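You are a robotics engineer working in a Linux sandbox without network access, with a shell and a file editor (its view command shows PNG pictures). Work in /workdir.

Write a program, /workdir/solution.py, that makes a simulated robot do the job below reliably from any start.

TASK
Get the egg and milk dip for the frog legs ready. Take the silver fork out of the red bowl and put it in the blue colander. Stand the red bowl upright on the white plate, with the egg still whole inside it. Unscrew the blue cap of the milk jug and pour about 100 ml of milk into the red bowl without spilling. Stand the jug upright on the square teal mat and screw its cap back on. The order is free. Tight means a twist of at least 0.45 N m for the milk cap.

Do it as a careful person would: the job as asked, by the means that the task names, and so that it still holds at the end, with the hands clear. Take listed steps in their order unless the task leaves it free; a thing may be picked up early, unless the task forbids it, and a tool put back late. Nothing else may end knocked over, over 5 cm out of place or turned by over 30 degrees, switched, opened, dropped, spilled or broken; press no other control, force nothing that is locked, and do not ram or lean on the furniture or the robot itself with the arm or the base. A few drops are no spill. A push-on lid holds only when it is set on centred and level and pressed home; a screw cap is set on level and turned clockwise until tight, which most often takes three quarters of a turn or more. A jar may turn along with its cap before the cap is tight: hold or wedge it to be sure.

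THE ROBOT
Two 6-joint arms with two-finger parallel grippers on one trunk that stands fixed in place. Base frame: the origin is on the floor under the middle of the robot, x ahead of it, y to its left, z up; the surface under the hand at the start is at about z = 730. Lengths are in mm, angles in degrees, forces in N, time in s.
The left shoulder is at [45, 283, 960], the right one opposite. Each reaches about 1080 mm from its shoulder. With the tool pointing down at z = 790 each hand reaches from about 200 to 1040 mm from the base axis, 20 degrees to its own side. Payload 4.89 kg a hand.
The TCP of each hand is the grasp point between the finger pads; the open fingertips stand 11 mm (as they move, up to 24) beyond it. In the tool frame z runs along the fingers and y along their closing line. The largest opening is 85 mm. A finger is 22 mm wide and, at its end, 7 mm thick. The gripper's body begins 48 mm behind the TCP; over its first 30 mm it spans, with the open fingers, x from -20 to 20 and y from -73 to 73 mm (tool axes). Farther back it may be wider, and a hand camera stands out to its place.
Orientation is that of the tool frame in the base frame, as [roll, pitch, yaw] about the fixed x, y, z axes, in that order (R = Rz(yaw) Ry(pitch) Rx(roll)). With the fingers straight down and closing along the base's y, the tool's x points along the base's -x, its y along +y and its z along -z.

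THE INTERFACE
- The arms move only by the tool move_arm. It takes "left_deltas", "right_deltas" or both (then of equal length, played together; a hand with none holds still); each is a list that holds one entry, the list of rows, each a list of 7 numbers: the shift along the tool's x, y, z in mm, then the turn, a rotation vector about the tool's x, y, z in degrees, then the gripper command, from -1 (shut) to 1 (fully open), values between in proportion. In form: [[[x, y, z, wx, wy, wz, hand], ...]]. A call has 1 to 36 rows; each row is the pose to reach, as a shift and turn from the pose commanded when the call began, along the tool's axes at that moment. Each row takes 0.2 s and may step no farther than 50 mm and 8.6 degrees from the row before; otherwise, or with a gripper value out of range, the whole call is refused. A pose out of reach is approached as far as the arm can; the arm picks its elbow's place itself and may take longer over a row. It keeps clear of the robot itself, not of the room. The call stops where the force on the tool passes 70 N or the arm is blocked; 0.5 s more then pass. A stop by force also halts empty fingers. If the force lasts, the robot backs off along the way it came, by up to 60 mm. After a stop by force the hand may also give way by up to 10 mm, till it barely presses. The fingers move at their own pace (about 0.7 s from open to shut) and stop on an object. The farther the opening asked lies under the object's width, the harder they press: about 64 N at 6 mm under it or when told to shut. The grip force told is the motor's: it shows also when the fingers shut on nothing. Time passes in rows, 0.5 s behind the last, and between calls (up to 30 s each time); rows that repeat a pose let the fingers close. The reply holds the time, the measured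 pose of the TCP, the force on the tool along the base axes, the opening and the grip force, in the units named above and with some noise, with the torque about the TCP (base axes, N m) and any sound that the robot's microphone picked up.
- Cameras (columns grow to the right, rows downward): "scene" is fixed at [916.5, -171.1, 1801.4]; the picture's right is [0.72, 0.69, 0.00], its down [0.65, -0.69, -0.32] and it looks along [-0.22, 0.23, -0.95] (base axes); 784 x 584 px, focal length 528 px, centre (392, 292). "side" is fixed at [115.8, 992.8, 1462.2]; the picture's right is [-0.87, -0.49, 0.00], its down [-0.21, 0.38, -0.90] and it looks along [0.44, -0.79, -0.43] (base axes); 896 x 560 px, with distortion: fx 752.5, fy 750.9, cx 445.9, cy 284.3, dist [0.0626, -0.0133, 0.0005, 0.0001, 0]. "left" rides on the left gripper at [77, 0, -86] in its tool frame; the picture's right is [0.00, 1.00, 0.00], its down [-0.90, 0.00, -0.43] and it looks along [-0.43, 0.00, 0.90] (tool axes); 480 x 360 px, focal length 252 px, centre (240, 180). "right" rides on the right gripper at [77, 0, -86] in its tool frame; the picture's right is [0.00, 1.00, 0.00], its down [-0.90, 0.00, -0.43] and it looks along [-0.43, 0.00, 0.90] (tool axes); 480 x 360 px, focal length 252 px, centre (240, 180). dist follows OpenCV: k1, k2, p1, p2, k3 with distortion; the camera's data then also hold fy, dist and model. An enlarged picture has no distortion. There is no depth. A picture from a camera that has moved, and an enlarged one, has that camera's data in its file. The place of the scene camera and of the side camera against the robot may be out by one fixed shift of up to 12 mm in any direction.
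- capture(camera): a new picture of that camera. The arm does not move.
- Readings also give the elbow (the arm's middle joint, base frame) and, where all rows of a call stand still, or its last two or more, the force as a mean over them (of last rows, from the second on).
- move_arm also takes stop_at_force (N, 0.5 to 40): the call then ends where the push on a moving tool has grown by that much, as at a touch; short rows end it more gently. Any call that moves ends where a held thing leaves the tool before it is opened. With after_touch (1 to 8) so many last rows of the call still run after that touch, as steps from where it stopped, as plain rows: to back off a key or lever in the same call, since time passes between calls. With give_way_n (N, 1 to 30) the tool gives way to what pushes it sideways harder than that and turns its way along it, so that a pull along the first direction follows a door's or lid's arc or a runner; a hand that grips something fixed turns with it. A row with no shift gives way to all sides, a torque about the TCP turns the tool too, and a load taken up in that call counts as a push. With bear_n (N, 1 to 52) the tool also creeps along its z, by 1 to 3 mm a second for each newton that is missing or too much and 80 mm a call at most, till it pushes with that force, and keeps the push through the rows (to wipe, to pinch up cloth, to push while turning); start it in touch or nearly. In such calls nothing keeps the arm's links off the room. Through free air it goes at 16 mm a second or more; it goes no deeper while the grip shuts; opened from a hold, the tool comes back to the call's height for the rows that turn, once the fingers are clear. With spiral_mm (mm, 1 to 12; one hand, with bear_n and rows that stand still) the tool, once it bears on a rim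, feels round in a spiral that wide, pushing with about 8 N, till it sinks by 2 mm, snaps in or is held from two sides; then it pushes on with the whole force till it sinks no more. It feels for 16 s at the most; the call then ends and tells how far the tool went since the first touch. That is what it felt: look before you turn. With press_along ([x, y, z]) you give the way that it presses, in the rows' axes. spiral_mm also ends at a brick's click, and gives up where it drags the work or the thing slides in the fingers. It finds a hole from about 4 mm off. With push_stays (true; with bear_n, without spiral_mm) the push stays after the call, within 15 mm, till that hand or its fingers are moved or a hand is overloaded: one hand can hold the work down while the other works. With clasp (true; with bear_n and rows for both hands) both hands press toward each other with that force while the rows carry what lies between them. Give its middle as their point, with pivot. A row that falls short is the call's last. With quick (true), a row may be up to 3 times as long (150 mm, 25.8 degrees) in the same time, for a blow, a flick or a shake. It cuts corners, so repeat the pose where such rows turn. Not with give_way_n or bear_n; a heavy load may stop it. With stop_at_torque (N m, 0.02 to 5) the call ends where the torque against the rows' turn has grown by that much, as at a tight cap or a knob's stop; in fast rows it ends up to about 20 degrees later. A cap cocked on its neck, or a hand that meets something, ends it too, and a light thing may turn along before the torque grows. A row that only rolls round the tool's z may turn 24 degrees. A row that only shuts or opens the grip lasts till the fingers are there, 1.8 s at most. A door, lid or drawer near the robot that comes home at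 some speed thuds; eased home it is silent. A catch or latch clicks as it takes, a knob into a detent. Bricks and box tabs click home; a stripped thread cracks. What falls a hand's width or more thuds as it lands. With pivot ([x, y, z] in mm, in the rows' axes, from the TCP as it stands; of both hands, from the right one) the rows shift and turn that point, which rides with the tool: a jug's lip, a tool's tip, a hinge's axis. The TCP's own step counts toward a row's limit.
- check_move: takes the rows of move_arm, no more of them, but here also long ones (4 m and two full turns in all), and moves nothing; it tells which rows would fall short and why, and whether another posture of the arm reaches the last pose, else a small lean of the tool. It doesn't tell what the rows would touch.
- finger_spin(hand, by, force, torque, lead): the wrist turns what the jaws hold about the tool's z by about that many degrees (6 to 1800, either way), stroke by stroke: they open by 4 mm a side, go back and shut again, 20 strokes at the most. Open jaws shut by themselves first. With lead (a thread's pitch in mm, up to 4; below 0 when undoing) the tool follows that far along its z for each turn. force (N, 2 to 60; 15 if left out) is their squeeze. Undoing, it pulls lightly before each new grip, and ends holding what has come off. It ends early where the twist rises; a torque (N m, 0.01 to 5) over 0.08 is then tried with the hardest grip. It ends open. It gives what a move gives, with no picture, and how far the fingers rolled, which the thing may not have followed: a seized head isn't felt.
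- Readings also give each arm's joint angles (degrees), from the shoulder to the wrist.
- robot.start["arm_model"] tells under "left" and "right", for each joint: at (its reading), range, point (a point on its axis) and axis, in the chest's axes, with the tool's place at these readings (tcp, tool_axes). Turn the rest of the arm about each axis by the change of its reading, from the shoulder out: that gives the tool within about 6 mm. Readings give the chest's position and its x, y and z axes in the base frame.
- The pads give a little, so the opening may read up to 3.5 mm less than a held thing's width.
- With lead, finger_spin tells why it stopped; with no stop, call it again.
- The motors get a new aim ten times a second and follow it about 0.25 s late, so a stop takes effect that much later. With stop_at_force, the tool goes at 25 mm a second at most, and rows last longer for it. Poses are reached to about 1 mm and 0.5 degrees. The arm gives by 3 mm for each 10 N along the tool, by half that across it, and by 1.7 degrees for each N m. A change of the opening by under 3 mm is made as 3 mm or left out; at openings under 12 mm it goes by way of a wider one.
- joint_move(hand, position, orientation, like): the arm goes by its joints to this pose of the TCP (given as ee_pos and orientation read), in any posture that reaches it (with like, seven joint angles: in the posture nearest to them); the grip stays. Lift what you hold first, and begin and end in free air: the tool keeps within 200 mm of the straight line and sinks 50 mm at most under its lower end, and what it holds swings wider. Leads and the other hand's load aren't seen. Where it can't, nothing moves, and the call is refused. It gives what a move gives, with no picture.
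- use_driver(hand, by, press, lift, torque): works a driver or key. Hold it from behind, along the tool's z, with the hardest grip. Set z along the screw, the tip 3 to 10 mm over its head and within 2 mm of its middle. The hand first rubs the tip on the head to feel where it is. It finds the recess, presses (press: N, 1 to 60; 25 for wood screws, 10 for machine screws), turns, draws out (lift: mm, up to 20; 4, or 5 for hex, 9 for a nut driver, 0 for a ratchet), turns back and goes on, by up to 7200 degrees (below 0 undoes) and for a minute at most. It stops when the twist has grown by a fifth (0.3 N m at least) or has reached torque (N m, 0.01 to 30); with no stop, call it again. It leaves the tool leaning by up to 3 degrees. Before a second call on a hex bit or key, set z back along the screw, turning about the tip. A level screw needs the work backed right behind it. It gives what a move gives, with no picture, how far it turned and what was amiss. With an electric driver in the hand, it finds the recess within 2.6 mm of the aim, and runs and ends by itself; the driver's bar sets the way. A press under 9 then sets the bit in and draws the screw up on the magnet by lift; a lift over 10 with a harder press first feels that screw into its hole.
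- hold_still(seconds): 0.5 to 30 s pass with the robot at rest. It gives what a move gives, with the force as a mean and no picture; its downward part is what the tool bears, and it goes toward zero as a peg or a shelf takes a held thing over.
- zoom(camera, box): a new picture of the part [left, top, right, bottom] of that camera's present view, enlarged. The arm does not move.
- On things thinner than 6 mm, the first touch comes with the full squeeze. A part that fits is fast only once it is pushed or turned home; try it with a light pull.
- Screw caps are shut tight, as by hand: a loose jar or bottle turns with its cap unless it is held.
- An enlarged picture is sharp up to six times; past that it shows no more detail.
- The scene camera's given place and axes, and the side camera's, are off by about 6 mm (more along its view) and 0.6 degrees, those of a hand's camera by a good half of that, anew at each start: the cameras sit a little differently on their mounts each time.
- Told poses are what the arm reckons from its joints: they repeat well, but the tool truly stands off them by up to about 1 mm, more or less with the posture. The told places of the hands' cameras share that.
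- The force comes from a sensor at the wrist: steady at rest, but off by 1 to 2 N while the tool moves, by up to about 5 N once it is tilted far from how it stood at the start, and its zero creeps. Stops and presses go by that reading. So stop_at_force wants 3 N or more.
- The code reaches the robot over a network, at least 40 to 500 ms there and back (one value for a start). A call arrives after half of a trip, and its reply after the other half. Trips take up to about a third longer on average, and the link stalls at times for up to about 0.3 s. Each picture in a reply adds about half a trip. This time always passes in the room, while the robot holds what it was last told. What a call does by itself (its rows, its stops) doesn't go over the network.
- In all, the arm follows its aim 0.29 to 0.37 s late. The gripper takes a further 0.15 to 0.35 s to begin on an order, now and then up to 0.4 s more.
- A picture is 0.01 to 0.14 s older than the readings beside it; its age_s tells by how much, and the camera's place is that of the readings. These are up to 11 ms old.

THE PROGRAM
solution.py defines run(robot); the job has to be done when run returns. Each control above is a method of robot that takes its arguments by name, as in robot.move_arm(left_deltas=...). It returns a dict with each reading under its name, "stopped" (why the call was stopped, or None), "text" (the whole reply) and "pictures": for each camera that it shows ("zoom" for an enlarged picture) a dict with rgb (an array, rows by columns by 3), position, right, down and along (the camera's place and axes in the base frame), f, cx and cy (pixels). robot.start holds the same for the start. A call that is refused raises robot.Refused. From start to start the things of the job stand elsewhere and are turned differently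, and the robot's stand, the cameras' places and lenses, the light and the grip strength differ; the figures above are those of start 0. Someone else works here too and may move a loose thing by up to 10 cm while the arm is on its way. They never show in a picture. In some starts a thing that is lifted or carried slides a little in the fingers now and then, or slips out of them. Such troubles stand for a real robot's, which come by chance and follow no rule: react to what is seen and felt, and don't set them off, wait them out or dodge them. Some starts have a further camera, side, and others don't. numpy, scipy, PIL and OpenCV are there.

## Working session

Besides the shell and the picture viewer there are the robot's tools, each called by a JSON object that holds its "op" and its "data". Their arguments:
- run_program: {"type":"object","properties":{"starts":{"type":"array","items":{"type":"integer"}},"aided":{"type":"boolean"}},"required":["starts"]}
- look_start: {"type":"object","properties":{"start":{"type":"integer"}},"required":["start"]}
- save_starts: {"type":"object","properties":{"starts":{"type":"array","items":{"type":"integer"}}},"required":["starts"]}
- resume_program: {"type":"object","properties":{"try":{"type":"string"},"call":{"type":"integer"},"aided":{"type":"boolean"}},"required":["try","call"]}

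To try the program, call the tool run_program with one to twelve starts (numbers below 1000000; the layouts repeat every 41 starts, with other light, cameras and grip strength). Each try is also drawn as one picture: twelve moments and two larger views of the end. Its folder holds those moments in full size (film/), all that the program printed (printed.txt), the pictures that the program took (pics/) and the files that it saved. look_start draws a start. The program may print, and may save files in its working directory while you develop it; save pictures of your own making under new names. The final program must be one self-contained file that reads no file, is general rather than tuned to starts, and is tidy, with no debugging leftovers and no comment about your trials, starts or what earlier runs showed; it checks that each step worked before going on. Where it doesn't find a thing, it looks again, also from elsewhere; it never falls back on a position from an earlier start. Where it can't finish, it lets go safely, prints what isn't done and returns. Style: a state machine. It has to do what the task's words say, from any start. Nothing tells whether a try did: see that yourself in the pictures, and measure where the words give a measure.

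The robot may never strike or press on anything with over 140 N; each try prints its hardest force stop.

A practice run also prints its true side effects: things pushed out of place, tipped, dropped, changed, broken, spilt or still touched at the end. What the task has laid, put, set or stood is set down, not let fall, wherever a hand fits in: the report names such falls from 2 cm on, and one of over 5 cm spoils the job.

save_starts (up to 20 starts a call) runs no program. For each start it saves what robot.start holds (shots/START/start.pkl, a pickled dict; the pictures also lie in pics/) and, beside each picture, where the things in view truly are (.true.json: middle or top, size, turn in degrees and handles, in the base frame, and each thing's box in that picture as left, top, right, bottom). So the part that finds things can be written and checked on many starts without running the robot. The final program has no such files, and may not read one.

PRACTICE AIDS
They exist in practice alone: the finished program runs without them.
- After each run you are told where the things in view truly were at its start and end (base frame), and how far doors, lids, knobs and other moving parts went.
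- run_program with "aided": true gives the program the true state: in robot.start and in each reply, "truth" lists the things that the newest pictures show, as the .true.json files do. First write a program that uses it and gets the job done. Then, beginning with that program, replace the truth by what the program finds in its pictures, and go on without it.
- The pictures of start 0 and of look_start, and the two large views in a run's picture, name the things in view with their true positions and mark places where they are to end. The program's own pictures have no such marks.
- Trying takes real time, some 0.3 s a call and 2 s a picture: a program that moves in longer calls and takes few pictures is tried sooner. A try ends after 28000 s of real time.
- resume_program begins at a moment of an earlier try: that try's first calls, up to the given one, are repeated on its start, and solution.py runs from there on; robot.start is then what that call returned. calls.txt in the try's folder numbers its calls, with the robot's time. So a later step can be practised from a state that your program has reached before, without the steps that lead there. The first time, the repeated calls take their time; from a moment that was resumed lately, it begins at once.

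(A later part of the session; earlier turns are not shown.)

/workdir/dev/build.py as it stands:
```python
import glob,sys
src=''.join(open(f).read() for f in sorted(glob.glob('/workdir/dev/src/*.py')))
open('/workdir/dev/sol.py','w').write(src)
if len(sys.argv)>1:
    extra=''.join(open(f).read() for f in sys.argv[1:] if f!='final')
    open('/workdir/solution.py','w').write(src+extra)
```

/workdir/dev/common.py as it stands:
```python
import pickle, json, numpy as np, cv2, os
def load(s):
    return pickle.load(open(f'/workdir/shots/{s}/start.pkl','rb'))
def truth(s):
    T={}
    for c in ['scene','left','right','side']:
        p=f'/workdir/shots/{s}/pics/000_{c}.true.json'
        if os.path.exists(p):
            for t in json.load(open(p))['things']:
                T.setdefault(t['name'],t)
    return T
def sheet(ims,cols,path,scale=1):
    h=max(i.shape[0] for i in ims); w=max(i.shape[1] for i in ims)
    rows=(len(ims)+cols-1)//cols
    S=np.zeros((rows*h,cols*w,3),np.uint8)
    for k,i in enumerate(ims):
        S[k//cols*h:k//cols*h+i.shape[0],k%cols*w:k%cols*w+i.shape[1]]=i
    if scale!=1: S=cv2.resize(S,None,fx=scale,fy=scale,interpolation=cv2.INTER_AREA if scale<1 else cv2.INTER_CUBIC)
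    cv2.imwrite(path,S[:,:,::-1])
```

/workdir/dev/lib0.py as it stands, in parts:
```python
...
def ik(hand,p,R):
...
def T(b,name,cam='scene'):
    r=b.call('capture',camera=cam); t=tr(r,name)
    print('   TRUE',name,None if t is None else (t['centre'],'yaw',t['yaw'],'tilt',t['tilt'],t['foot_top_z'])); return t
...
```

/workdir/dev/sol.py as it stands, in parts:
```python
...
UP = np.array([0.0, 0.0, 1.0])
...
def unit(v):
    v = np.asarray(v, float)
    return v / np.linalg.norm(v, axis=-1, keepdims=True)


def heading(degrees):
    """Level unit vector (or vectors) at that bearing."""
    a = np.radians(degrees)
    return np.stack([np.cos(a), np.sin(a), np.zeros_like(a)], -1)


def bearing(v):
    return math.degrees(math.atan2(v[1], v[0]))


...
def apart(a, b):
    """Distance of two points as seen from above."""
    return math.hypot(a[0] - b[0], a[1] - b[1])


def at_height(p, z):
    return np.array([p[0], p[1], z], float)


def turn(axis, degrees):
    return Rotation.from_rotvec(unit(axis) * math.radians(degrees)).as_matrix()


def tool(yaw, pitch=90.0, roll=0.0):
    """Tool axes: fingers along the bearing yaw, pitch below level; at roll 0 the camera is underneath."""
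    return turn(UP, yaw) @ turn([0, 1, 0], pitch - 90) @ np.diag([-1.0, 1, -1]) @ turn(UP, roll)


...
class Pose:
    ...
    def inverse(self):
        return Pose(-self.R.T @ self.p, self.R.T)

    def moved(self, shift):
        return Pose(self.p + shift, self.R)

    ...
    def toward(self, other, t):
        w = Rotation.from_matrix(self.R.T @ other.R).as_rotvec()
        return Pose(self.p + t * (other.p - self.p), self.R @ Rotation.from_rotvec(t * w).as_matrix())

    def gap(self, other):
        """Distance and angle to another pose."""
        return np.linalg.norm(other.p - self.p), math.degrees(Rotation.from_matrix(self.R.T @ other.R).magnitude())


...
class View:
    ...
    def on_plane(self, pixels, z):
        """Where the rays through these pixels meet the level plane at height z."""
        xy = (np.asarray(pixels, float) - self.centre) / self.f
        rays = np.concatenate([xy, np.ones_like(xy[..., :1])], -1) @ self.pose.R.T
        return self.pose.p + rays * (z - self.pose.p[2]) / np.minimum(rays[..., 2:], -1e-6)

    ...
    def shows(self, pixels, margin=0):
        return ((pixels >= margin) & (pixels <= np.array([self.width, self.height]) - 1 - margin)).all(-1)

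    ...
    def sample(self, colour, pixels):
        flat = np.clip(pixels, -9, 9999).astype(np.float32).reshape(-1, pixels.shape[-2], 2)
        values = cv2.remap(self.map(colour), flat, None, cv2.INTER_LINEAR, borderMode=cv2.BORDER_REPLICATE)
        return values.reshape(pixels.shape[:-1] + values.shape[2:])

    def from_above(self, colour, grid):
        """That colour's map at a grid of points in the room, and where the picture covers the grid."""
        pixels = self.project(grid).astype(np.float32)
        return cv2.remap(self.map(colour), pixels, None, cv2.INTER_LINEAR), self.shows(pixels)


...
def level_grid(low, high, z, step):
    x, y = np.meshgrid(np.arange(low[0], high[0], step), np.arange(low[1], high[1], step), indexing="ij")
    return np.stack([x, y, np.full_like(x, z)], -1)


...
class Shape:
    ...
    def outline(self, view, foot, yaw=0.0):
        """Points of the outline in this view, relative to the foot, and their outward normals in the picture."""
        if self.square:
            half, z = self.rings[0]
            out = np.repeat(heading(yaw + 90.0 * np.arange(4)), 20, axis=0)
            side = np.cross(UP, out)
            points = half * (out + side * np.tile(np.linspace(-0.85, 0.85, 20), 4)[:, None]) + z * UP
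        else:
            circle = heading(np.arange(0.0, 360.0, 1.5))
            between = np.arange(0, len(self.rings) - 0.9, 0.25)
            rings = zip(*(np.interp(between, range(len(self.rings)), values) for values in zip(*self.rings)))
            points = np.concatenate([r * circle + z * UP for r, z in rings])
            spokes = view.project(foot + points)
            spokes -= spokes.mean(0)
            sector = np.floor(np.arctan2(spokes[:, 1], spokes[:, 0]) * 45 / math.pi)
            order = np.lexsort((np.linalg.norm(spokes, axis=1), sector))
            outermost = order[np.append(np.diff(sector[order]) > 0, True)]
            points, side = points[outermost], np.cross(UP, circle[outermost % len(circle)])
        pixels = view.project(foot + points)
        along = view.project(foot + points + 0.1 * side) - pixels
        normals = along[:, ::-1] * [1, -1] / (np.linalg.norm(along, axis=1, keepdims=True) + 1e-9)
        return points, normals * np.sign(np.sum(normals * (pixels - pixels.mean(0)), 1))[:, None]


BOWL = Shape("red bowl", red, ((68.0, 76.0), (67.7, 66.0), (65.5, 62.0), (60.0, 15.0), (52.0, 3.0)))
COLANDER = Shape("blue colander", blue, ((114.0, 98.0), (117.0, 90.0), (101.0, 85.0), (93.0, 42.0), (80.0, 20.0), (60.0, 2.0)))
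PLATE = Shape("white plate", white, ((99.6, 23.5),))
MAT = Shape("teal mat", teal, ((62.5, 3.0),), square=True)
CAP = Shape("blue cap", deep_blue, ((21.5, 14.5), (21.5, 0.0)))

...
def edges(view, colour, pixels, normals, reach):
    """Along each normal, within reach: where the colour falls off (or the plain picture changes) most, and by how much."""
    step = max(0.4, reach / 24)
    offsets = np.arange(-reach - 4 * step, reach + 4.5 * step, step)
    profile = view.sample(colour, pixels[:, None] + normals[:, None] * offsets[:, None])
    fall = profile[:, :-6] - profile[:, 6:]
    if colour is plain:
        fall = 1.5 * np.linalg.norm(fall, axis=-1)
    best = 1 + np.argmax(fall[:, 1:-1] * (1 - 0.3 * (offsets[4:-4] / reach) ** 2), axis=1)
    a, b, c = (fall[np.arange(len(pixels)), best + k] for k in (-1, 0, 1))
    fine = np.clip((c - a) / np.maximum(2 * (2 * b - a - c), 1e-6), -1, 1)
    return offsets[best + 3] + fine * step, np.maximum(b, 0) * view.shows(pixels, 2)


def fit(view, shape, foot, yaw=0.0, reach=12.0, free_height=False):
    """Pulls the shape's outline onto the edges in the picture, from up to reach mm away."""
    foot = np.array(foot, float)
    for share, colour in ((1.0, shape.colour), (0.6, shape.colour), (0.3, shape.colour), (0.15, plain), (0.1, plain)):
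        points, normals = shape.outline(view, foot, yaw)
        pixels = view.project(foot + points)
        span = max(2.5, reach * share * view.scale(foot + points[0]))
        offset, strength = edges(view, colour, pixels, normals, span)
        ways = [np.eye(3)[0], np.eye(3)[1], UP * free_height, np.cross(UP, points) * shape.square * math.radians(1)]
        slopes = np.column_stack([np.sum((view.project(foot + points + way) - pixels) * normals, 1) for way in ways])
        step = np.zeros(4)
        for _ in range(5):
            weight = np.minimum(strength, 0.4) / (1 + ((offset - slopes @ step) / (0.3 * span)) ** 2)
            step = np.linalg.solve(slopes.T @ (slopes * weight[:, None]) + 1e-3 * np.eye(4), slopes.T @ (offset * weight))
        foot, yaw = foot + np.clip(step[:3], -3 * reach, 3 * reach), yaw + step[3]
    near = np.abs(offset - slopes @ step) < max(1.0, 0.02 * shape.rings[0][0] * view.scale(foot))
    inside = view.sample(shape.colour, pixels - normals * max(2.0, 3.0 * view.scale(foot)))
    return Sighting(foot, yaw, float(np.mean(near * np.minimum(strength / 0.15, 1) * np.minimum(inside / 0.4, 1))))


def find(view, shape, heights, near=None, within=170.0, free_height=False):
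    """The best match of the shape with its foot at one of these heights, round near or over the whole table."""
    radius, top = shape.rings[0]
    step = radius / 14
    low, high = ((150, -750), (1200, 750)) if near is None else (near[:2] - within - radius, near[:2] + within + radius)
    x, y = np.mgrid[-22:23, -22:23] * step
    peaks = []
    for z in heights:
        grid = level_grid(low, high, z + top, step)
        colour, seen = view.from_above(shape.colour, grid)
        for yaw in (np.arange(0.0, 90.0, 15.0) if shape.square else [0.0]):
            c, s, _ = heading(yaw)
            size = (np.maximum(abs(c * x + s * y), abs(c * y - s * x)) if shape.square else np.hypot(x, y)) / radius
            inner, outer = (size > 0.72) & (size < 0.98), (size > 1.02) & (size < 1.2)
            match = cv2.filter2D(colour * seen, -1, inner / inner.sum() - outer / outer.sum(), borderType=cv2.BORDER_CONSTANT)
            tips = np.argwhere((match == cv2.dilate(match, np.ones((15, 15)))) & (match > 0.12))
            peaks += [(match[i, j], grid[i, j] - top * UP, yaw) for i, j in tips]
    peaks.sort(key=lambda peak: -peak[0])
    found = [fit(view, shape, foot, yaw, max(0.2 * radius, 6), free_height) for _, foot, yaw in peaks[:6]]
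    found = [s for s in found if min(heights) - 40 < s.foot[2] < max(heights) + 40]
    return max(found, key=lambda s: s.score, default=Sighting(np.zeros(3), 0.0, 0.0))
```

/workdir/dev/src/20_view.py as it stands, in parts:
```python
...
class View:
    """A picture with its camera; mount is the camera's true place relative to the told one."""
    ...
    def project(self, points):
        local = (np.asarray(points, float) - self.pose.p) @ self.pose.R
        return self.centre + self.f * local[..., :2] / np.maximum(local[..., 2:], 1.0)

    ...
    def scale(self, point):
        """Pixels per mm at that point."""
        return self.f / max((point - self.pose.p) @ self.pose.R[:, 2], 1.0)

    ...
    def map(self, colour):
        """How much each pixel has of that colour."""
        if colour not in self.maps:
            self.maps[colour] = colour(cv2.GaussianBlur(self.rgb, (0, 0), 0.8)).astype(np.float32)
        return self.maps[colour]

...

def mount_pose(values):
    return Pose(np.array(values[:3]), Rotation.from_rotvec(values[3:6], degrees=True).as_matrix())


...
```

View /workdir/v/a.png

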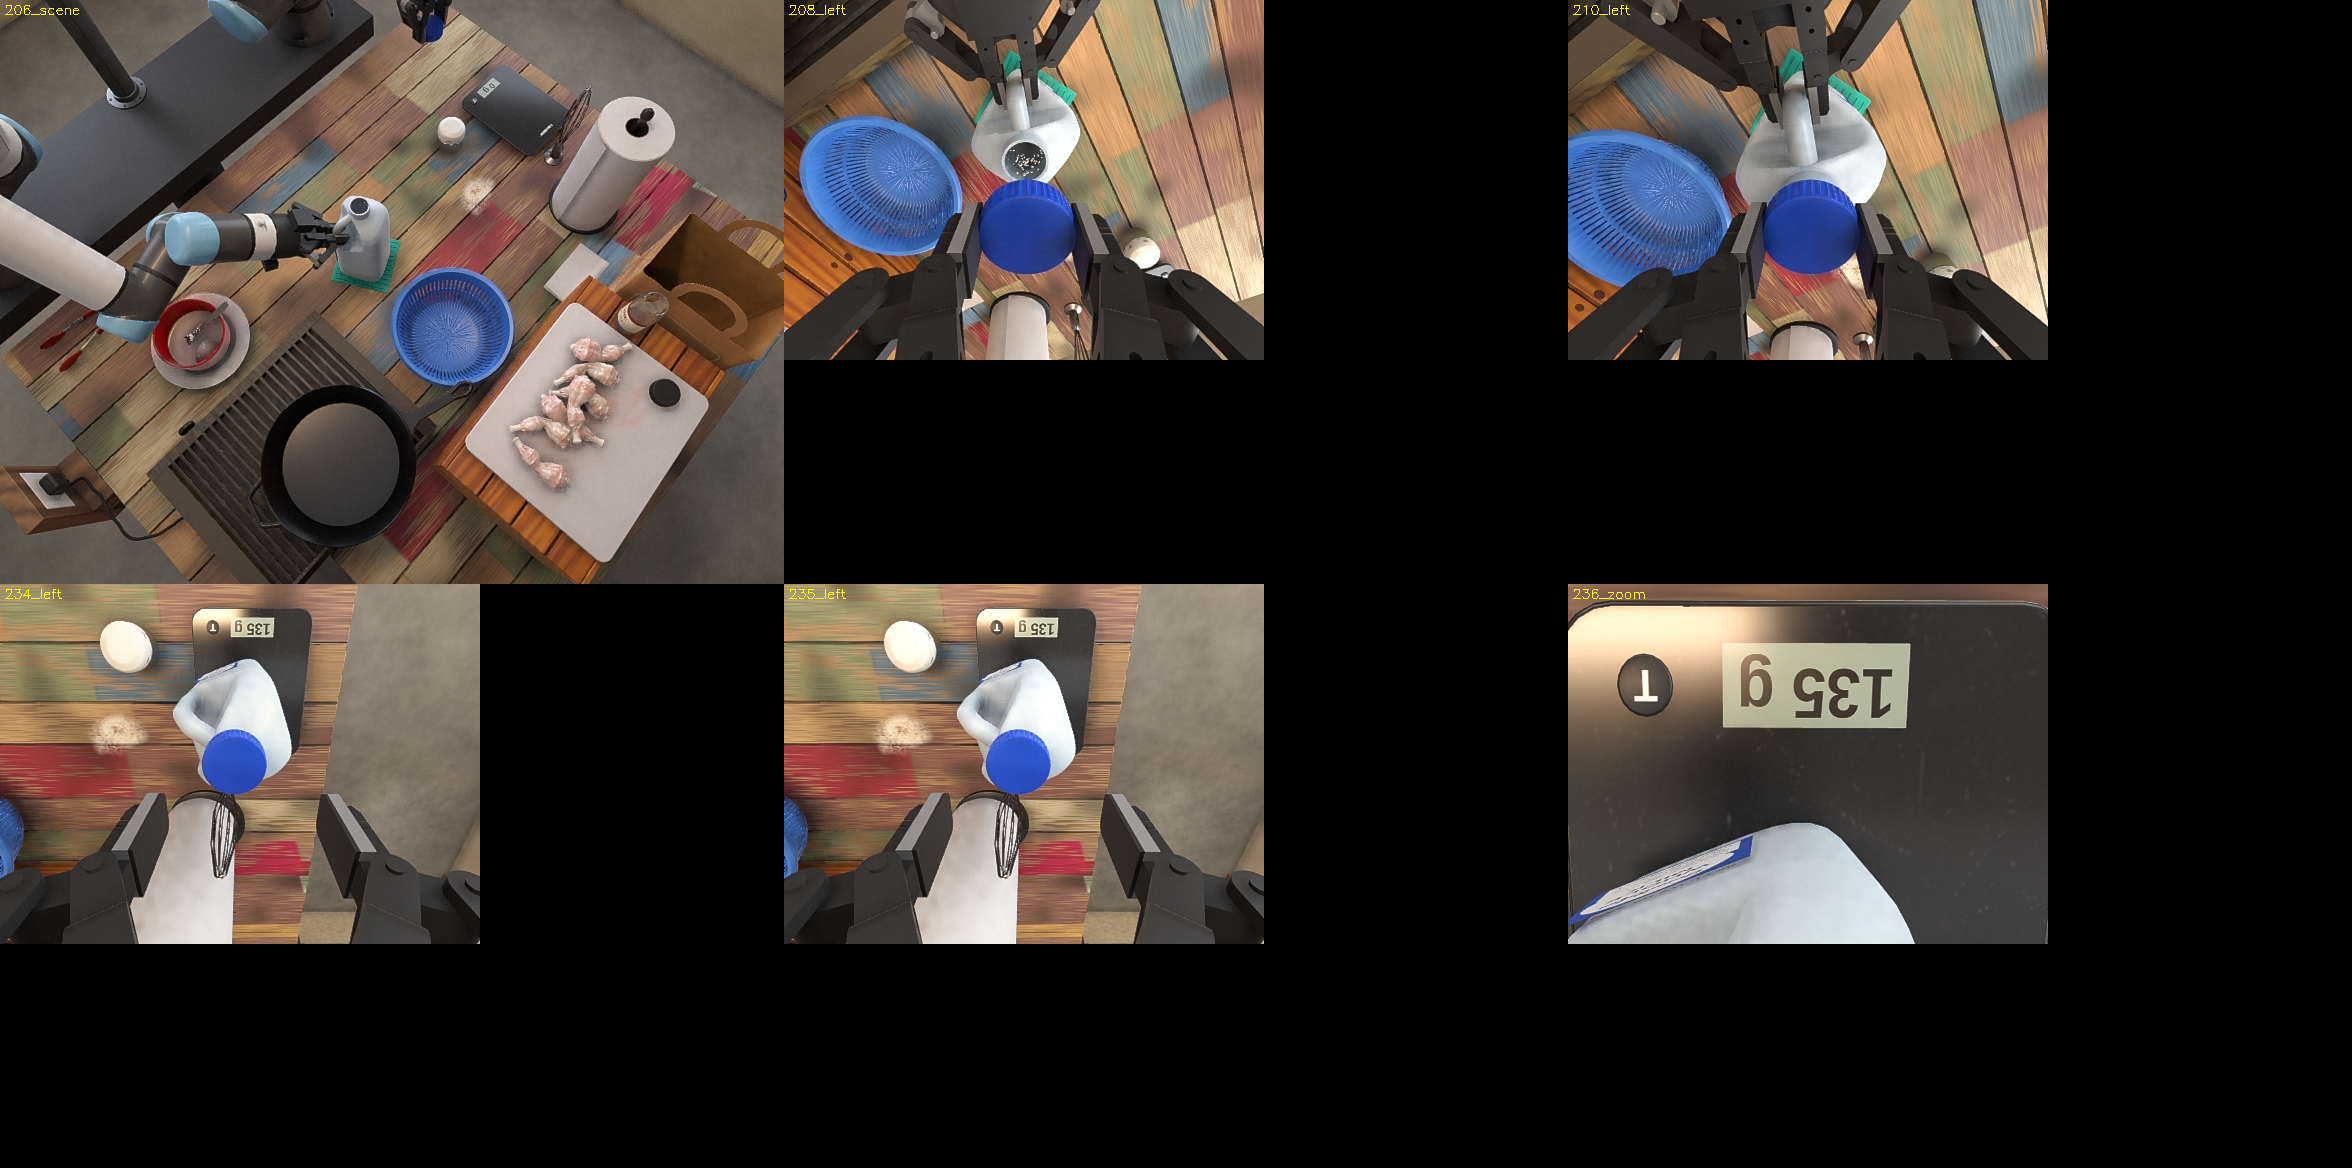

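```bash
cd /workdir/dev; cat > src/50_arm.py <<'E'


# ---------------------------------------------------------------- the arms

CAMERA = Pose(np.array([77.0, 0.0, -86.0]), turn([0, 1, 0], -25.46) @ turn(UP, 90))
JOINT_RANGE = np.array([(-170, 170), (-95, 112), (12, 164), (-66, 273), (15, 165), (-175, 175)])
CRUISE = 1090.0


class Trouble(Exception):
    """A step went wrong; looking again and retrying may mend it."""


def posture(side, pose):
    """Joint angles, and balls (x, y, z, radius) from the elbow to the fingers; None where the pose is out of reach."""
    x, y, z = pose.R.T
    shoulder, hand = np.array([60.0, 420.0 * side, 960.0]), pose.p - 242 * z
    if apart(hand, shoulder) < 170:
        return None
    swing = bearing(hand - shoulder) + side * math.degrees(math.asin(134 / apart(hand, shoulder)))
    ahead, inward = heading(swing), -side * heading(swing + 90)
    lean = math.atan2(-z @ ahead, -z[2])
    link = math.cos(lean) * ahead - math.sin(lean) * UP
    wrist = hand - 100 * link - 134 * inward
    out, high = (wrist - shoulder) @ ahead, wrist[2] - shoulder[2]
    cosine = (out ** 2 + high ** 2 - 425 ** 2 - 392 ** 2) / (2 * 425 * 392)
    if abs(cosine) > 1:
        return None
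    bend = math.acos(cosine)
    lift = math.atan2(out, high) - math.atan2(392 * math.sin(bend), 425 + 392 * cosine)
    roll = -side * math.atan2(x @ np.cross(link, z), -x @ link)
    joints = np.array([-side * swing, *np.degrees([lift, bend, lift + bend - lean, math.acos(np.clip(z @ inward, -1, 1)), roll])])
    elbow = shoulder + 425 * (math.sin(lift) * ahead + math.cos(lift) * UP)
    parts = [(shoulder + 138 * inward, elbow + 138 * inward, 60, 7), (elbow, wrist, 52, 8), (wrist, wrist + 190 * inward, 48, 5),
             (hand - 100 * link, hand + 20 * link, 48, 4), (hand - 20 * z, pose.p - 100 * z, 44, 5),
             (pose.p - 60 * z - 45 * y, pose.p - 60 * z + 45 * y, 26, 3), (pose @ CAMERA.p, pose @ CAMERA.p - 15 * z, 28, 2),
             (pose.p - 20 * z, pose.p, 22, 2)]
    return joints, np.concatenate([np.column_stack([np.linspace(a, b, n), np.full(n, r)]) for a, b, r, n in parts])


def between(balls, others):
    """The narrowest gap between two sets of balls."""
    return np.min(np.linalg.norm(balls[:, None, :3] - others[:, :3], axis=2) - balls[:, 3:] - others[:, 3])


def beside(balls, foot, radius, height):
    """The narrowest gap between the balls and an upright cylinder."""
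    gaps = np.array([np.linalg.norm(balls[:, :2] - foot[:2], axis=1) - radius, balls[:, 2] - foot[2] - height])
    return np.min(np.linalg.norm(np.maximum(gaps, 0), axis=0) + np.minimum(gaps.max(0), 0) - balls[:, 3])


def aimed(target, yaw, pitch, distance):
    """The tool pose from which the camera sees the target clear of the fingers, along that bearing and pitch."""
    sight = tool(yaw, pitch)
    R = sight @ turn([0, 1, 0], 8.0)
    return Pose(target - distance * sight[:, 2] - R @ CAMERA.p, R)


def line(start, goal, spin=0.0):
    """The straight way between two poses as a function of 0..1, with a further spin about the tool's z."""
    return lambda t: start.toward(goal, t) @ Pose(np.zeros(3), turn(UP, spin * t))


class Link:
    """The robot's controls, keeping the newest readings."""

    def __init__(self, robot):
        self.robot = robot
        self.readings = dict(robot.start)

    def call(self, control, **arguments):
        try:
            reply = getattr(self.robot, control)(**arguments)
        except self.robot.Refused as refusal:
            raise Trouble(f"{control} was refused: {refusal}") from refusal
        self.readings.update(reply)
        return reply

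    def wait(self, seconds):
        self.call("hold_still", seconds=seconds)


class Camera:
    def __init__(self, link, name):
        self.link, self.name = link, name
        self.mount = None
        self.whole = self.look()

    def look(self):
        return View(self.link.call("capture", camera=self.name)["pictures"][self.name], self.mount)

    def zoom(self, point, radius):
        """An enlarged picture of what lies within radius of the point."""
        size = np.array([self.whole.width, self.whole.height])
        half = size / 2 * np.clip(2 * radius * self.whole.scale(point) / size[1], 1 / 6, 1)
        middle = np.clip(self.whole.project(point), half, size - half)
        box = np.round([*(middle - half), *(middle + half)]).astype(int).tolist()
        return View(self.link.call("zoom", camera=self.name, box=box)["pictures"]["zoom"], self.mount)


class Arm(Camera):
    """An arm with its gripper and its camera; side is 1 on the left and -1 on the right."""

    def __init__(self, link, name, side):
        super().__init__(link, name)
        self.side = side
        self.opening = self.width
        self.load = None
        self.grasp = None

    @property
    def pose(self):
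        readings = self.link.readings
        return Pose(np.array(readings[self.name + "_ee_pos"], float),
                    Rotation.from_euler("xyz", readings[self.name + "_orientation"], degrees=True).as_matrix())

    @property
    def width(self):
        return self.link.readings[self.name + "_grip_width"]

    @property
    def rest(self):
        return Pose(np.array([370.0, 470.0 * self.side, 1160.0]), tool(30.0 * self.side))

    def zoom(self, point, radius):
        self.whole.pose = self.pose @ CAMERA
        return super().zoom(point, radius)

    def play(self, poses, **options):
        """One call through these poses; tells why it stopped, if it did."""
        here = self.pose.inverse()
        steps = [here @ pose for pose in poses]
        hand = float(np.clip(self.opening / 42.5 - 1, -1, 1))
        rows = [[*step.p.tolist(), *Rotation.from_matrix(step.R).as_rotvec(degrees=True).tolist(), hand] for step in steps]
        return self.link.call("move_arm", **{self.name + "_deltas": [rows]}, **options)["stopped"]

    def follow(self, way, speed=200.0):
        """Moves along a way, easing in and out, at up to speed mm/s and a sixth as many degrees a second."""
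        marks = np.linspace(0, 1, 41)
        poses = [way(t) for t in marks]
        gaps = np.array([a.gap(b) for a, b in zip(poses, poses[1:])])
        effort = np.append(0, np.cumsum(np.maximum(gaps[:, 0], 6 * gaps[:, 1]) / (0.2 * speed) + 1e-9))
        calls = math.ceil(effort[-1] / 22)
        t = np.linspace(0, 1, math.ceil(1.5 * effort[-1] / calls) + 2)[1:]
        for call in range(calls):
            shares = np.interp((call + t * t * (3 - 2 * t)) / calls * effort[-1], effort, marks)
            stopped = self.play([way(share) for share in (*shares, shares[-1])])
            if stopped:
                raise Trouble(f"the {self.name} arm was stopped: {stopped}")

    def go(self, goal, speed=200.0, spin=0.0):
        self.follow(line(self.pose, goal, spin), speed)
        distance, angle = self.pose.gap(goal)
        if distance > 8 or angle > 4:
            raise Trouble(f"the {self.name} arm fell short by {distance:.0f} mm and {angle:.0f} degrees")

    def feel(self, goal, force, step=3.0):
        """Moves slowly toward the goal till something pushes back; tells how far short of it that was."""
        start = self.pose
        rows = int(np.clip(start.gap(goal)[0] / step, 2, 36))
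        stopped = self.play([start.toward(goal, t) for t in np.linspace(0, 1, rows + 1)[1:]], stop_at_force=force)
        return self.pose.gap(goal)[0] if stopped else 0.0

    def grip(self, opening):
        self.opening = opening
        self.play([self.pose] * 3)

    def let_go(self, opening):
        self.load = None
        self.grip(opening)

    def slack(self, poses):
        """The least that any joint has left to its limit on a way through these poses, in degrees."""
        postures = [posture(self.side, pose) for pose in poses]
        if any(found is None for found in postures):
            return -math.inf
        joints = np.array([found[0] for found in postures])
        if np.abs(np.diff(joints, axis=0)).max(initial=0) > 150:
            return -math.inf
        return np.minimum(joints - JOINT_RANGE[:, 0], JOINT_RANGE[:, 1] - joints).min()

    def travel(self, goal, speed=200.0):
        """Goes up, across above everything on the table, and down to the goal."""
        start, end = (self.raised(pose) for pose in (self.pose, goal))
        spin = max((0.0, 360.0, -360.0), key=lambda extra: min(
            self.slack(map(line(start, end, extra), np.linspace(0, 1, 19))), 3.0))
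        if start.gap(self.pose)[0] > 5:
            self.go(start, speed)
        self.go(end, speed, spin)
        if end.gap(goal)[0] > 1:
            self.go(goal, speed)

    def raised(self, pose):
        """The pose at cruising height, drawn in toward the shoulder as far as the reach demands."""
        high = pose.moved(max(CRUISE - pose.p[2], 0) * UP)
        inward = unit([60.0 - pose.p[0], 420.0 * self.side - pose.p[1], 0.0])
        return next((high.moved(d * inward) for d in range(0, 100, 10) if self.slack([high.moved(d * inward)]) > 0), high)
E
python3 - <<'E'
s=open('/workdir/dev/src/20_view.py').read()
i=s.index('def mount_pose')
s=s[:i].rstrip()+'\n'
open('/workdir/dev/src/20_view.py','w').write(s)
s=open('/workdir/dev/src/30_shapes.py').read()
print(len(s))
E
python3 build.py; python3 - <<'E'
import sys; sys.path.insert(0,'/workdir/dev')
from sol import *
import lib0
print(CAMERA.R.round(2))
rng=np.random.default_rng(0)
for i in range(6):
    s=[1,-1][i%2]; P=Pose(np.array([500,100*s,1000.])+rng.normal(0,60,3),tool(rng.uniform(-90,90),rng.uniform(40,130),rng.uniform(-40,40)))
    a=posture(s,P); print(a[0].round(1),lib0.ik('left' if s>0 else 'right',P.p,P.R).round(1))
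print(posture(1,Pose(np.array([508.2,236.1,1166.1]),tool(0)))[1][[7,14]])
E
```

```text
6072
[[ 0.   -0.9  -0.43]
 [ 1.    0.    0.  ]
 [ 0.   -0.43  0.9 ]]
[ 30.6  17.   85.1  88.8 109.2 -87.2] [ 30.6  17.   85.1  88.8 109.2 -87.2]
[ 30.4  32.7  73.5  90.1 107.2 -85.2] [ 30.4  32.7  73.5  90.1 107.2 -85.2]
[ 36.2  14.9 103.7  92.7 100.1 -23.2] [ 36.2  14.9 103.7  92.7 100.1 -23.2]
[ 22.3  14.9  96.1 111.   79.6 101.7] [ 22.3  14.9  96.1 111.   79.6 101.7]
[ 14.3  13.8 104.2 120.3  78.5  89.1] [ 14.3  13.8 104.2 120.3  78.5  89.1]
[ 22.7  -0.2 113.8 116.3  89.2 -32.4] [ 22.7  -0.2 113.8 116.3  89.2 -32.4]
[[  34.44120784  422.79985564 1384.22153287   52.        ]
 [ 423.38649748  380.19257368 1408.1          52.        ]]
```

```bash
cd /workdir/dev; cat > src/30_shapes.py <<'E'


# ---------------------------------------------------------------- finding things by their outline

def rounded(angles, squareness):
    """Radius of a rounded unit square at these angles; at squareness 2 it is a circle."""
    return np.linalg.norm(heading(angles), ord=squareness, axis=-1) ** -1.0


def sections(profile, squareness=2, count=240):
    """Closed level curves through a profile of (radius, height)."""
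    angles = np.linspace(0, 360, count, endpoint=False)
    curve = heading(angles) * rounded(angles, squareness)[:, None]
    marks = np.arange(0, len(profile) - 0.9, 0.25)
    radii, heights = (np.interp(marks, range(len(profile)), values) for values in zip(*profile))
    return [r * curve + z * UP for r, z in zip(radii, heights)]


class Shape:
    """An upright thing as level cross-sections round its foot; the first one is what shows best from above."""

    def __init__(self, name, colour, curves, squareness=2):
        self.name, self.colour, self.squareness = name, colour, squareness
        self.points = np.concatenate(curves)
        self.sides = unit(np.concatenate([np.roll(c, -1, axis=0) - np.roll(c, 1, axis=0) for c in curves]))
        self.radius, _, self.top = self.points[0]

    def outline(self, view, foot, yaw=0.0):
        """Points of the outline in this view, relative to the foot, and their outward normals in the picture."""
        R = turn(UP, yaw)
        spokes = view.project(foot + self.points @ R.T)
        spokes -= spokes.mean(0)
        sector = np.floor(np.arctan2(spokes[:, 1], spokes[:, 0]) * 45 / math.pi)
        order = np.lexsort((np.linalg.norm(spokes, axis=1), sector))
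        outermost = order[np.append(np.diff(sector[order]) > 0, True)]
        points, sides = self.points[outermost] @ R.T, self.sides[outermost] @ R.T
        normals = unit(view.project(foot + points + 0.1 * sides) - view.project(foot + points) + 1e-9)[:, ::-1] * [1, -1]
        return points, normals * np.sign(np.sum(normals * spokes[outermost], 1))[:, None]


BOWL = Shape("red bowl", red, sections([(68.0, 77.0), (68.0, 68.0), (65.3, 63.0), (60.0, 16.0), (52.0, 4.0)]))
COLANDER = Shape("blue colander", blue, sections([(114, 99), (117, 92), (102, 88), (93, 44), (80, 22), (60, 4)]))
PLATE = Shape("white plate", white, sections([(99.6, 24.0)]))
MAT = Shape("teal mat", teal, sections([(62.5, 3.0)], 24), 24)
CAP = Shape("blue cap", deep_blue, sections([(21.5, 14.5), (21.5, 0.0)]))


@dataclass
class Sighting:
    foot: np.ndarray
    yaw: float = 0.0
    score: float = 0.0


def edges(view, colour, pixels, normals, reach):
    """Along each normal, within reach: where the colour falls off (or the plain picture changes) most, and by how much."""
    step = max(0.4, reach / 24)
    offsets = np.arange(-reach - 4 * step, reach + 4.5 * step, step)
    profile = view.sample(colour, pixels[:, None] + normals[:, None] * offsets[:, None])
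    fall = profile[:, :-6] - profile[:, 6:]
    if colour is plain:
        fall = 1.5 * np.linalg.norm(fall, axis=-1)
    best = 1 + np.argmax(fall[:, 1:-1] * (1 - 0.3 * (offsets[4:-4] / reach) ** 2), axis=1)
    a, b, c = (fall[np.arange(len(pixels)), best + k] for k in (-1, 0, 1))
    fine = np.clip((c - a) / np.maximum(2 * (2 * b - a - c), 1e-6), -1, 1)
    return offsets[best + 3] + fine * step, np.maximum(b, 0) * view.shows(pixels, 2)


def fit(view, shape, foot, yaw=0.0, reach=12.0):
    """Pulls the shape's outline onto the edges in the picture, from up to reach mm away."""
    foot = np.array(foot, float)
    for share, colour in ((1.0, shape.colour), (0.6, shape.colour), (0.3, shape.colour), (0.15, plain), (0.1, plain)):
        points, normals = shape.outline(view, foot, yaw)
        pixels = view.project(foot + points)
        span = max(2.5, reach * share * view.scale(foot + points[0]))
        offset, strength = edges(view, colour, pixels, normals, span)
        ways = [*np.eye(3), np.cross(UP, points) * (shape.squareness > 2) * math.radians(1)]
        slopes = np.column_stack([np.sum((view.project(foot + points + way) - pixels) * normals, 1) for way in ways])
        step = np.zeros(4)
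        for _ in range(5):
            weight = np.minimum(strength, 0.4) / (1 + ((offset - slopes @ step) / (0.3 * span)) ** 2)
            step = np.linalg.solve(slopes.T @ (slopes * weight[:, None]) + 0.02 * np.eye(4), slopes.T @ (offset * weight))
        foot, yaw = foot + np.clip(step[:3], -3 * reach, 3 * reach), yaw + step[3]
    near = np.abs(offset - slopes @ step) < max(1.0, 0.02 * shape.radius * view.scale(foot))
    inside = view.sample(shape.colour, pixels - normals * max(2.0, 3.0 * view.scale(foot)))
    return Sighting(foot, yaw, float(np.mean(near * np.minimum(strength / 0.15, 1) * np.minimum(inside / 0.4, 1))))


def grounded(view, shape, seen, heights):
    """The sighting slid along its line of sight to the nearest of these heights; its size tells the distance only roughly."""
    z = min(heights, key=lambda height: abs(height - seen.foot[2]))
    top = seen.foot + shape.top * UP
    foot = view.on_plane(view.project(top), z + shape.top) - shape.top * UP
    sized = np.linalg.norm(foot - seen.foot) / np.linalg.norm(top - view.pose.p) < 0.05 + 0.7 / (shape.radius * view.scale(top))
    return Sighting(foot, seen.yaw, seen.score * sized)


def find(view, shape, heights, near=None, within=170.0):
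    """The best match of the shape with its foot at one of these heights, round near or over the whole table."""
    step = shape.radius / 14
    reach = within + shape.radius
    low, high = ((150, -750), (1200, 750)) if near is None else (near[:2] - reach, near[:2] + reach)
    x, y = np.mgrid[-24:25, -24:25] * step
    peaks = []
    for z in heights:
        grid = level_grid(low, high, z + shape.top, step)
        colour, seen = view.from_above(shape.colour, grid)
        for yaw in (np.arange(0.0, 90.0, 15.0) if shape.squareness > 2 else [0.0]):
            size = np.hypot(x, y) / shape.radius / rounded(np.degrees(np.arctan2(y, x)) - yaw, shape.squareness)
            inner, outer = (size > 0.72) & (size < 0.98), (size > 1.02) & (size < 1.2)
            match = cv2.filter2D(colour * seen, -1, inner / inner.sum() - outer / outer.sum(), borderType=cv2.BORDER_CONSTANT)
            tips = np.argwhere((match == cv2.dilate(match, np.ones((15, 15)))) & (match > 0.12))
            peaks += [(match[i, j], grid[i, j] - shape.top * UP, yaw) for i, j in tips]
    peaks.sort(key=lambda peak: -peak[0])
    found = [grounded(view, shape, fit(view, shape, foot, yaw, max(0.2 * shape.radius, 6)), heights) for _, foot, yaw in peaks[:6]]
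    return max(found, key=lambda seen: seen.score, default=Sighting(np.zeros(3)))


def calibrate(views, feet):
    """A hand camera's mount, from where one thing seemed to stand in views from several sides; and the misfit left."""
    rays = [view.pose.inverse() @ foot for view, foot in zip(views, feet)]

    def mount(values):
        return Pose(values[:3], Rotation.from_rotvec(values[3:6], degrees=True).as_matrix())

    def misfit(values):
        misses = []
        for view, ray in zip(views, rays):
            seen = (view.pose @ mount(values)).inverse() @ at_height(values[6:], feet[0][2])
            misses += list((seen / seen[2] * ray[2] - ray)[:2])
        return np.array(misses)

    start = np.append(np.zeros(6), np.mean(feet, axis=0)[:2])
    spread = np.array([3.0, 3.0, 3.0, 0.35, 0.35, 0.35])
    values = least_squares(lambda v: np.append(misfit(v) / 0.5, v[:6] / spread), start).x
    return mount(values), np.abs(misfit(values)).max()
E
python3 build.py; cat > t8.py <<'E'
from sol import *
from common import *
import time,sys
names={BOWL:('red bowl',823),COLANDER:('colander',730),PLATE:('dinner plate',730),MAT:('silicone trivet',730),CAP:('milk cap',966)}
for s in range(60):
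    S=load(s); T=truth(s); v=View(S['pictures']['scene']); o=[]; t0=time.time()
    for sh,(n,z) in names.items():
        a=find(v,sh,[z] if sh is not BOWL else [823,736]); e=apart(a.foot,T[n]['centre'])
        o.append(f"{n[:5]} {e:5.0f} {a.score:.2f}{'*' if e>30 else ' '}")
    print(s,' | '.join(o),round(time.time()-t0,1))
E
python3 t8.py
```

```text
0 red b     4 0.74  | colan     9 0.94  | dinne     3 1.00  | silic     5 1.00  | milk      6 0.97  0.3Traceback (most recent call last):
  File "/workdir/dev/t8.py", line 8, in <module>
    a=find(v,sh,[z] if sh is not BOWL else [823,736]); e=apart(a.foot,T[n]['centre'])
                                                                      ~^^^
KeyError: 'milk cap'
```

```bash
cd /workdir/dev; sed -i "s/CAP:('milk cap',966)/CAP:('milk jug',966)/" t8.py; python3 t8.py
```

```text
0 red b     4 0.74  | colan     9 0.94  | dinne     3 1.00  | silic     5 1.00  | milk      6 0.97  0.3
1 red b    11 0.96  | colan     9 0.94  | dinne     0 1.00  | silic     4 1.00  | milk      9 0.98  0.3
2 red b     2 0.88  | colan     3 0.98  | dinne     8 1.00  | silic     5 0.99  | milk      4 1.00  0.3
3 red b    27 0.88  | colan    24 1.00  | dinne    25 1.00  | silic    21 1.00  | milk     18 0.97  0.3
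4 red b     7 0.83  | colan     9 0.97  | dinne    12 0.69  | silic    11 1.00  | milk      8 1.00  0.3
5 red b    11 0.97  | colan    12 1.00  | dinne     9 1.00  | silic    10 1.00  | milk     13 0.96  0.3
6 red b    24 0.87  | colan    23 1.00  | dinne    27 1.00  | silic    24 1.00  | milk     18 1.00  0.3
7 red b    23 0.96  | colan    24 1.00  | dinne    20 1.00  | silic    21 1.00  | milk     22 1.00  0.3
8 red b     5 0.89  | colan     4 1.00  | dinne     1 1.00  | silic     3 1.00  | milk      3 1.00  0.3
9 red b     4 0.95  | colan    12 0.99  | dinne    10 0.89  | silic    17 1.00  | milk     11 0.99  0.3
10 red b     7 0.90  | colan     8 0.99  | dinne     4 1.00  | silic     7 1.00  | milk      6 1.00  0.3
11 red b     5 0.85  | colan     4 0.94  | dinne     7 1.00  | silic     6 1.00  | milk      3 1.00  0.3
12 red b     7 0.86  | colan     8 0.94  | dinne     7 1.00  | silic    10 1.00  | milk     12 1.00  0.3
13 red b    10 0.93  | colan    11 1.00  | dinne    10 1.00  | silic    10 0.99  | milk      9 1.00  0.3
14 red b    19 0.78  | colan    21 0.98  | dinne    24 1.00  | silic    23 1.00  | milk     18 0.91  0.3
15 red b     9 0.96  | colan    10 1.00  | dinne    13 1.00  | silic    15 1.00  | milk      7 1.00  0.3
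16 red b     4 0.81  | colan     7 0.98  | dinne     5 1.00  | silic     6 1.00  | milk      2 0.92  0.3
17 red b     9 0.78  | colan    15 0.96  | dinne    14 1.00  | silic    18 0.96  | milk     16 1.00  0.3
18 red b     4 0.93  | colan     5 1.00  | dinne     4 1.00  | silic     2 1.00  | milk      2 0.96  0.3
19 red b    11 0.95  | colan    11 0.99  | dinne    15 1.00  | silic    17 1.00  | milk     15 1.00  0.3
20 red b    16 0.88  | colan    16 0.93  | dinne    12 0.87  | silic    16 1.00  | milk     18 1.00  0.3
21 red b     9 0.83  | colan    10 0.98  | dinne    12 1.00  | silic    11 1.00  | milk     10 0.94  0.3
22 red b    24 0.94  | colan    25 0.98  | dinne    27 1.00  | silic    26 1.00  | milk     23 1.00  0.3
23 red b     8 0.91  | colan    10 1.00  | dinne     9 0.72  | silic    10 0.99  | milk     10 1.00  0.3
24 red b     6 0.90  | colan     7 1.00  | dinne     4 0.96  | silic     4 1.00  | milk      6 1.00  0.3
25 red b     2 0.93  | colan     3 0.93  | dinne     5 0.89  | silic     6 0.99  | milk      4 0.98  0.3
26 red b     6 0.94  | colan     8 0.96  | dinne     4 1.00  | silic     6 1.00  | milk      5 0.96  0.3
27 red b    11 0.89  | colan    13 0.97  | dinne    15 1.00  | silic    16 1.00  | milk     10 1.00  0.3
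28 red b     8 0.86  | colan     5 0.92  | dinne    12 1.00  | silic     9 1.00  | milk      5 1.00  0.3
29 red b    17 0.98  | colan    13 1.00  | dinne    16 0.88  | silic    16 1.00  | milk      9 1.00  0.3
30 red b     8 0.95  | colan    11 0.99  | dinne     2 0.87  | silic     6 1.00  | milk      9 1.00  0.3
31 red b     5 0.96  | colan     5 0.96  | dinne     8 1.00  | silic     8 1.00  | milk      4 0.91  0.3
32 red b     6 0.97  | colan     9 0.96  | dinne     6 1.00  | silic     9 1.00  | milk     10 1.00  0.3
33 red b     4 0.89  | colan     0 0.96  | dinne     3 1.00  | silic     3 1.00  | milk      1 1.00  0.3
34 red b    12 0.95  | colan    14 0.96  | dinne    10 0.93  | silic    12 1.00  | milk     10 0.96  0.3
35 red b     7 0.95  | colan     9 1.00  | dinne     3 1.00  | silic     6 1.00  | milk      9 1.00  0.3
36 red b     3 0.94  | colan     4 0.89  | dinne     3 1.00  | silic     5 1.00  | milk      6 1.00  0.3
37 red b    20 0.86  | colan    23 0.89  | dinne    22 1.00  | silic    27 1.00  | milk     27 0.92  0.3
38 red b    15 0.95  | colan    17 0.97  | dinne    13 1.00  | silic    13 0.54  | milk     18 0.92  0.3
39 red b    11 0.86  | colan     6 0.97  | dinne     8 1.00  | silic     3 1.00  | milk      3 1.00  0.3
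40 red b    15 0.98  | colan    13 0.96  | dinne    15 1.00  | silic    13 0.96  | milk     11 0.97  0.3
41 red b    14 0.97  | colan    14 0.98  | dinne    17 0.89  | silic    17 0.99  | milk     13 0.98  0.3
42 red b    17 0.78  | colan    13 0.99  | dinne    13 1.00  | silic    13 1.00  | milk     13 0.97  0.3
43 red b     3 0.92  | colan     4 0.92  | dinne     5 1.00  | silic     4 1.00  | milk      6 1.00  0.3
44 red b    11 0.90  | colan    14 1.00  | dinne     8 1.00  | silic    11 1.00  | milk     15 1.00  0.3
45 red b     4 0.83  | colan     3 0.99  | dinne     2 1.00  | silic     2 1.00  | milk      2 1.00  0.3
46 red b     7 0.81  | colan    13 0.99  | dinne    14 1.00  | silic    18 0.98  | milk     11 1.00  0.3
47 red b    12 0.88  | colan     9 0.69  | dinne    12 1.00  | silic     6 1.00  | milk      2 1.00  0.3
48 red b    10 0.95  | colan    10 0.90  | dinne    13 1.00  | silic    15 1.00  | milk     16 0.98  0.3
49 red b    13 0.97  | colan    12 1.00  | dinne    13 1.00  | silic    15 1.00  | milk     13 1.00  0.3
50 red b    11 0.95  | colan    13 0.92  | dinne   202 0.80* | silic    15 1.00  | milk     16 1.00  0.3
51 red b     2 0.87  | colan     3 0.93  | dinne     5 1.00  | silic     4 1.00  | milk      4 0.98  0.3
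52 red b    13 0.96  | colan    13 0.98  | dinne    14 1.00  | silic    15 1.00  | milk     15 1.00  0.3
53 red b     8 0.98  | colan    13 1.00  | dinne    12 1.00  | silic    16 1.00  | milk     18 1.00  0.3
54 red b     6 0.74  | colan     8 0.94  | dinne     8 1.00  | silic     8 0.99  | milk      7 0.93  0.3
55 red b     9 0.90  | colan    10 1.00  | dinne     7 1.00  | silic     8 0.99  | milk     12 1.00  0.3
56 red b    18 0.94  | colan    13 1.00  | dinne    16 1.00  | silic    16 1.00  | milk      8 1.00  0.3
57 red b    16 0.96  | colan    13 1.00  | dinne    18 0.81  | silic    16 1.00  | milk     12 1.00  0.3
58 red b    14 0.83  | colan    16 1.00  | dinne    16 1.00  | silic    17 0.99  | milk     16 1.00  0.3
59 red b    27 0.91  | colan    26 0.89  | dinne    28 1.00  | silic    22 1.00  | milk     21 0.93  0.4
```

```bash
cd /workdir/dev; cat > t9.py <<'E'
from sol import *
from common import *
names={BOWL:('red bowl',823),COLANDER:('colander',730),PLATE:('dinner plate',730),MAT:('silicone trivet',730),CAP:('milk jug',966)}
R={n:[] for n,_ in names.values()}
for s in range(60):
    S=load(s); T=truth(s)
    for sh,(n,z) in names.items():
        p=dict(S['pictures']['scene']); v=View(p); im=np.array(p['rgb']); c=at_height(T[n]['centre'],z+sh.top)
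        u=v.project(c); cv2.circle(im,(int(u[0]),int(u[1])),int(v.scale(c)*(sh.radius*1.45+25)),(90,70,50),-1); p['rgb']=im
        a=find(View(p),sh,[z] if sh is not BOWL else [823,736]); R[n].append((round(a.score,2),s,a.foot.round().tolist()))
for n in R: print(n,sorted(R[n])[::-1][:5])
S=load(50); v=View(S['pictures']['scene']); a=find(v,PLATE,[730]); im=v.rgb.astype(np.uint8)
for u in v.project(a.foot+PLATE.outline(v,a.foot)[0]): cv2.circle(im,(int(u[0]),int(u[1])),1,(0,255,0),-1)
sheet([im,load(38)['pictures']['scene']['rgb']],2,'../v/a.png')
E
python3 t9.py
```

```text
red bowl [(np.float64(0.46), 15, [902.0, -702.0, 823.0]), (np.float64(0.34), 5, [764.0, -673.0, 736.0]), (np.float64(0.32), 40, [807.0, -605.0, 823.0]), (np.float64(0.29), 35, [874.0, -685.0, 736.0]), (np.float64(0.28), 56, [833.0, -691.0, 736.0])]
colander [(np.float64(0.45), 50, [423.0, 694.0, 730.0]), (np.float64(0.44), 7, [596.0, 515.0, 730.0]), (np.float64(0.41), 5, [582.0, -669.0, 730.0]), (np.float64(0.4), 40, [706.0, -699.0, 730.0]), (np.float64(0.39), 49, [616.0, 620.0, 730.0])]
dinner plate [(np.float64(0.85), 48, [177.0, -376.0, 730.0]), (np.float64(0.84), 5, [586.0, 469.0, 730.0]), (np.float64(0.74), 20, [215.0, -235.0, 730.0]), (np.float64(0.7), 56, [430.0, -578.0, 730.0]), (np.float64(0.63), 7, [589.0, 566.0, 730.0])]
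silicone trivet [(np.float64(0.24), 38, [197.0, 263.0, 730.0]), (np.float64(0.19), 8, [323.0, 608.0, 730.0]), (np.float64(0.19), 4, [280.0, -366.0, 730.0]), (np.float64(0.18), 49, [638.0, 698.0, 730.0]), (np.float64(0.17), 53, [654.0, -684.0, 730.0])]
milk jug [(0.0, 59, [0.0, 0.0, 0.0]), (0.0, 58, [0.0, 0.0, 0.0]), (0.0, 57, [0.0, 0.0, 0.0]), (0.0, 56, [0.0, 0.0, 0.0]), (0.0, 55, [0.0, 0.0, 0.0])]
```

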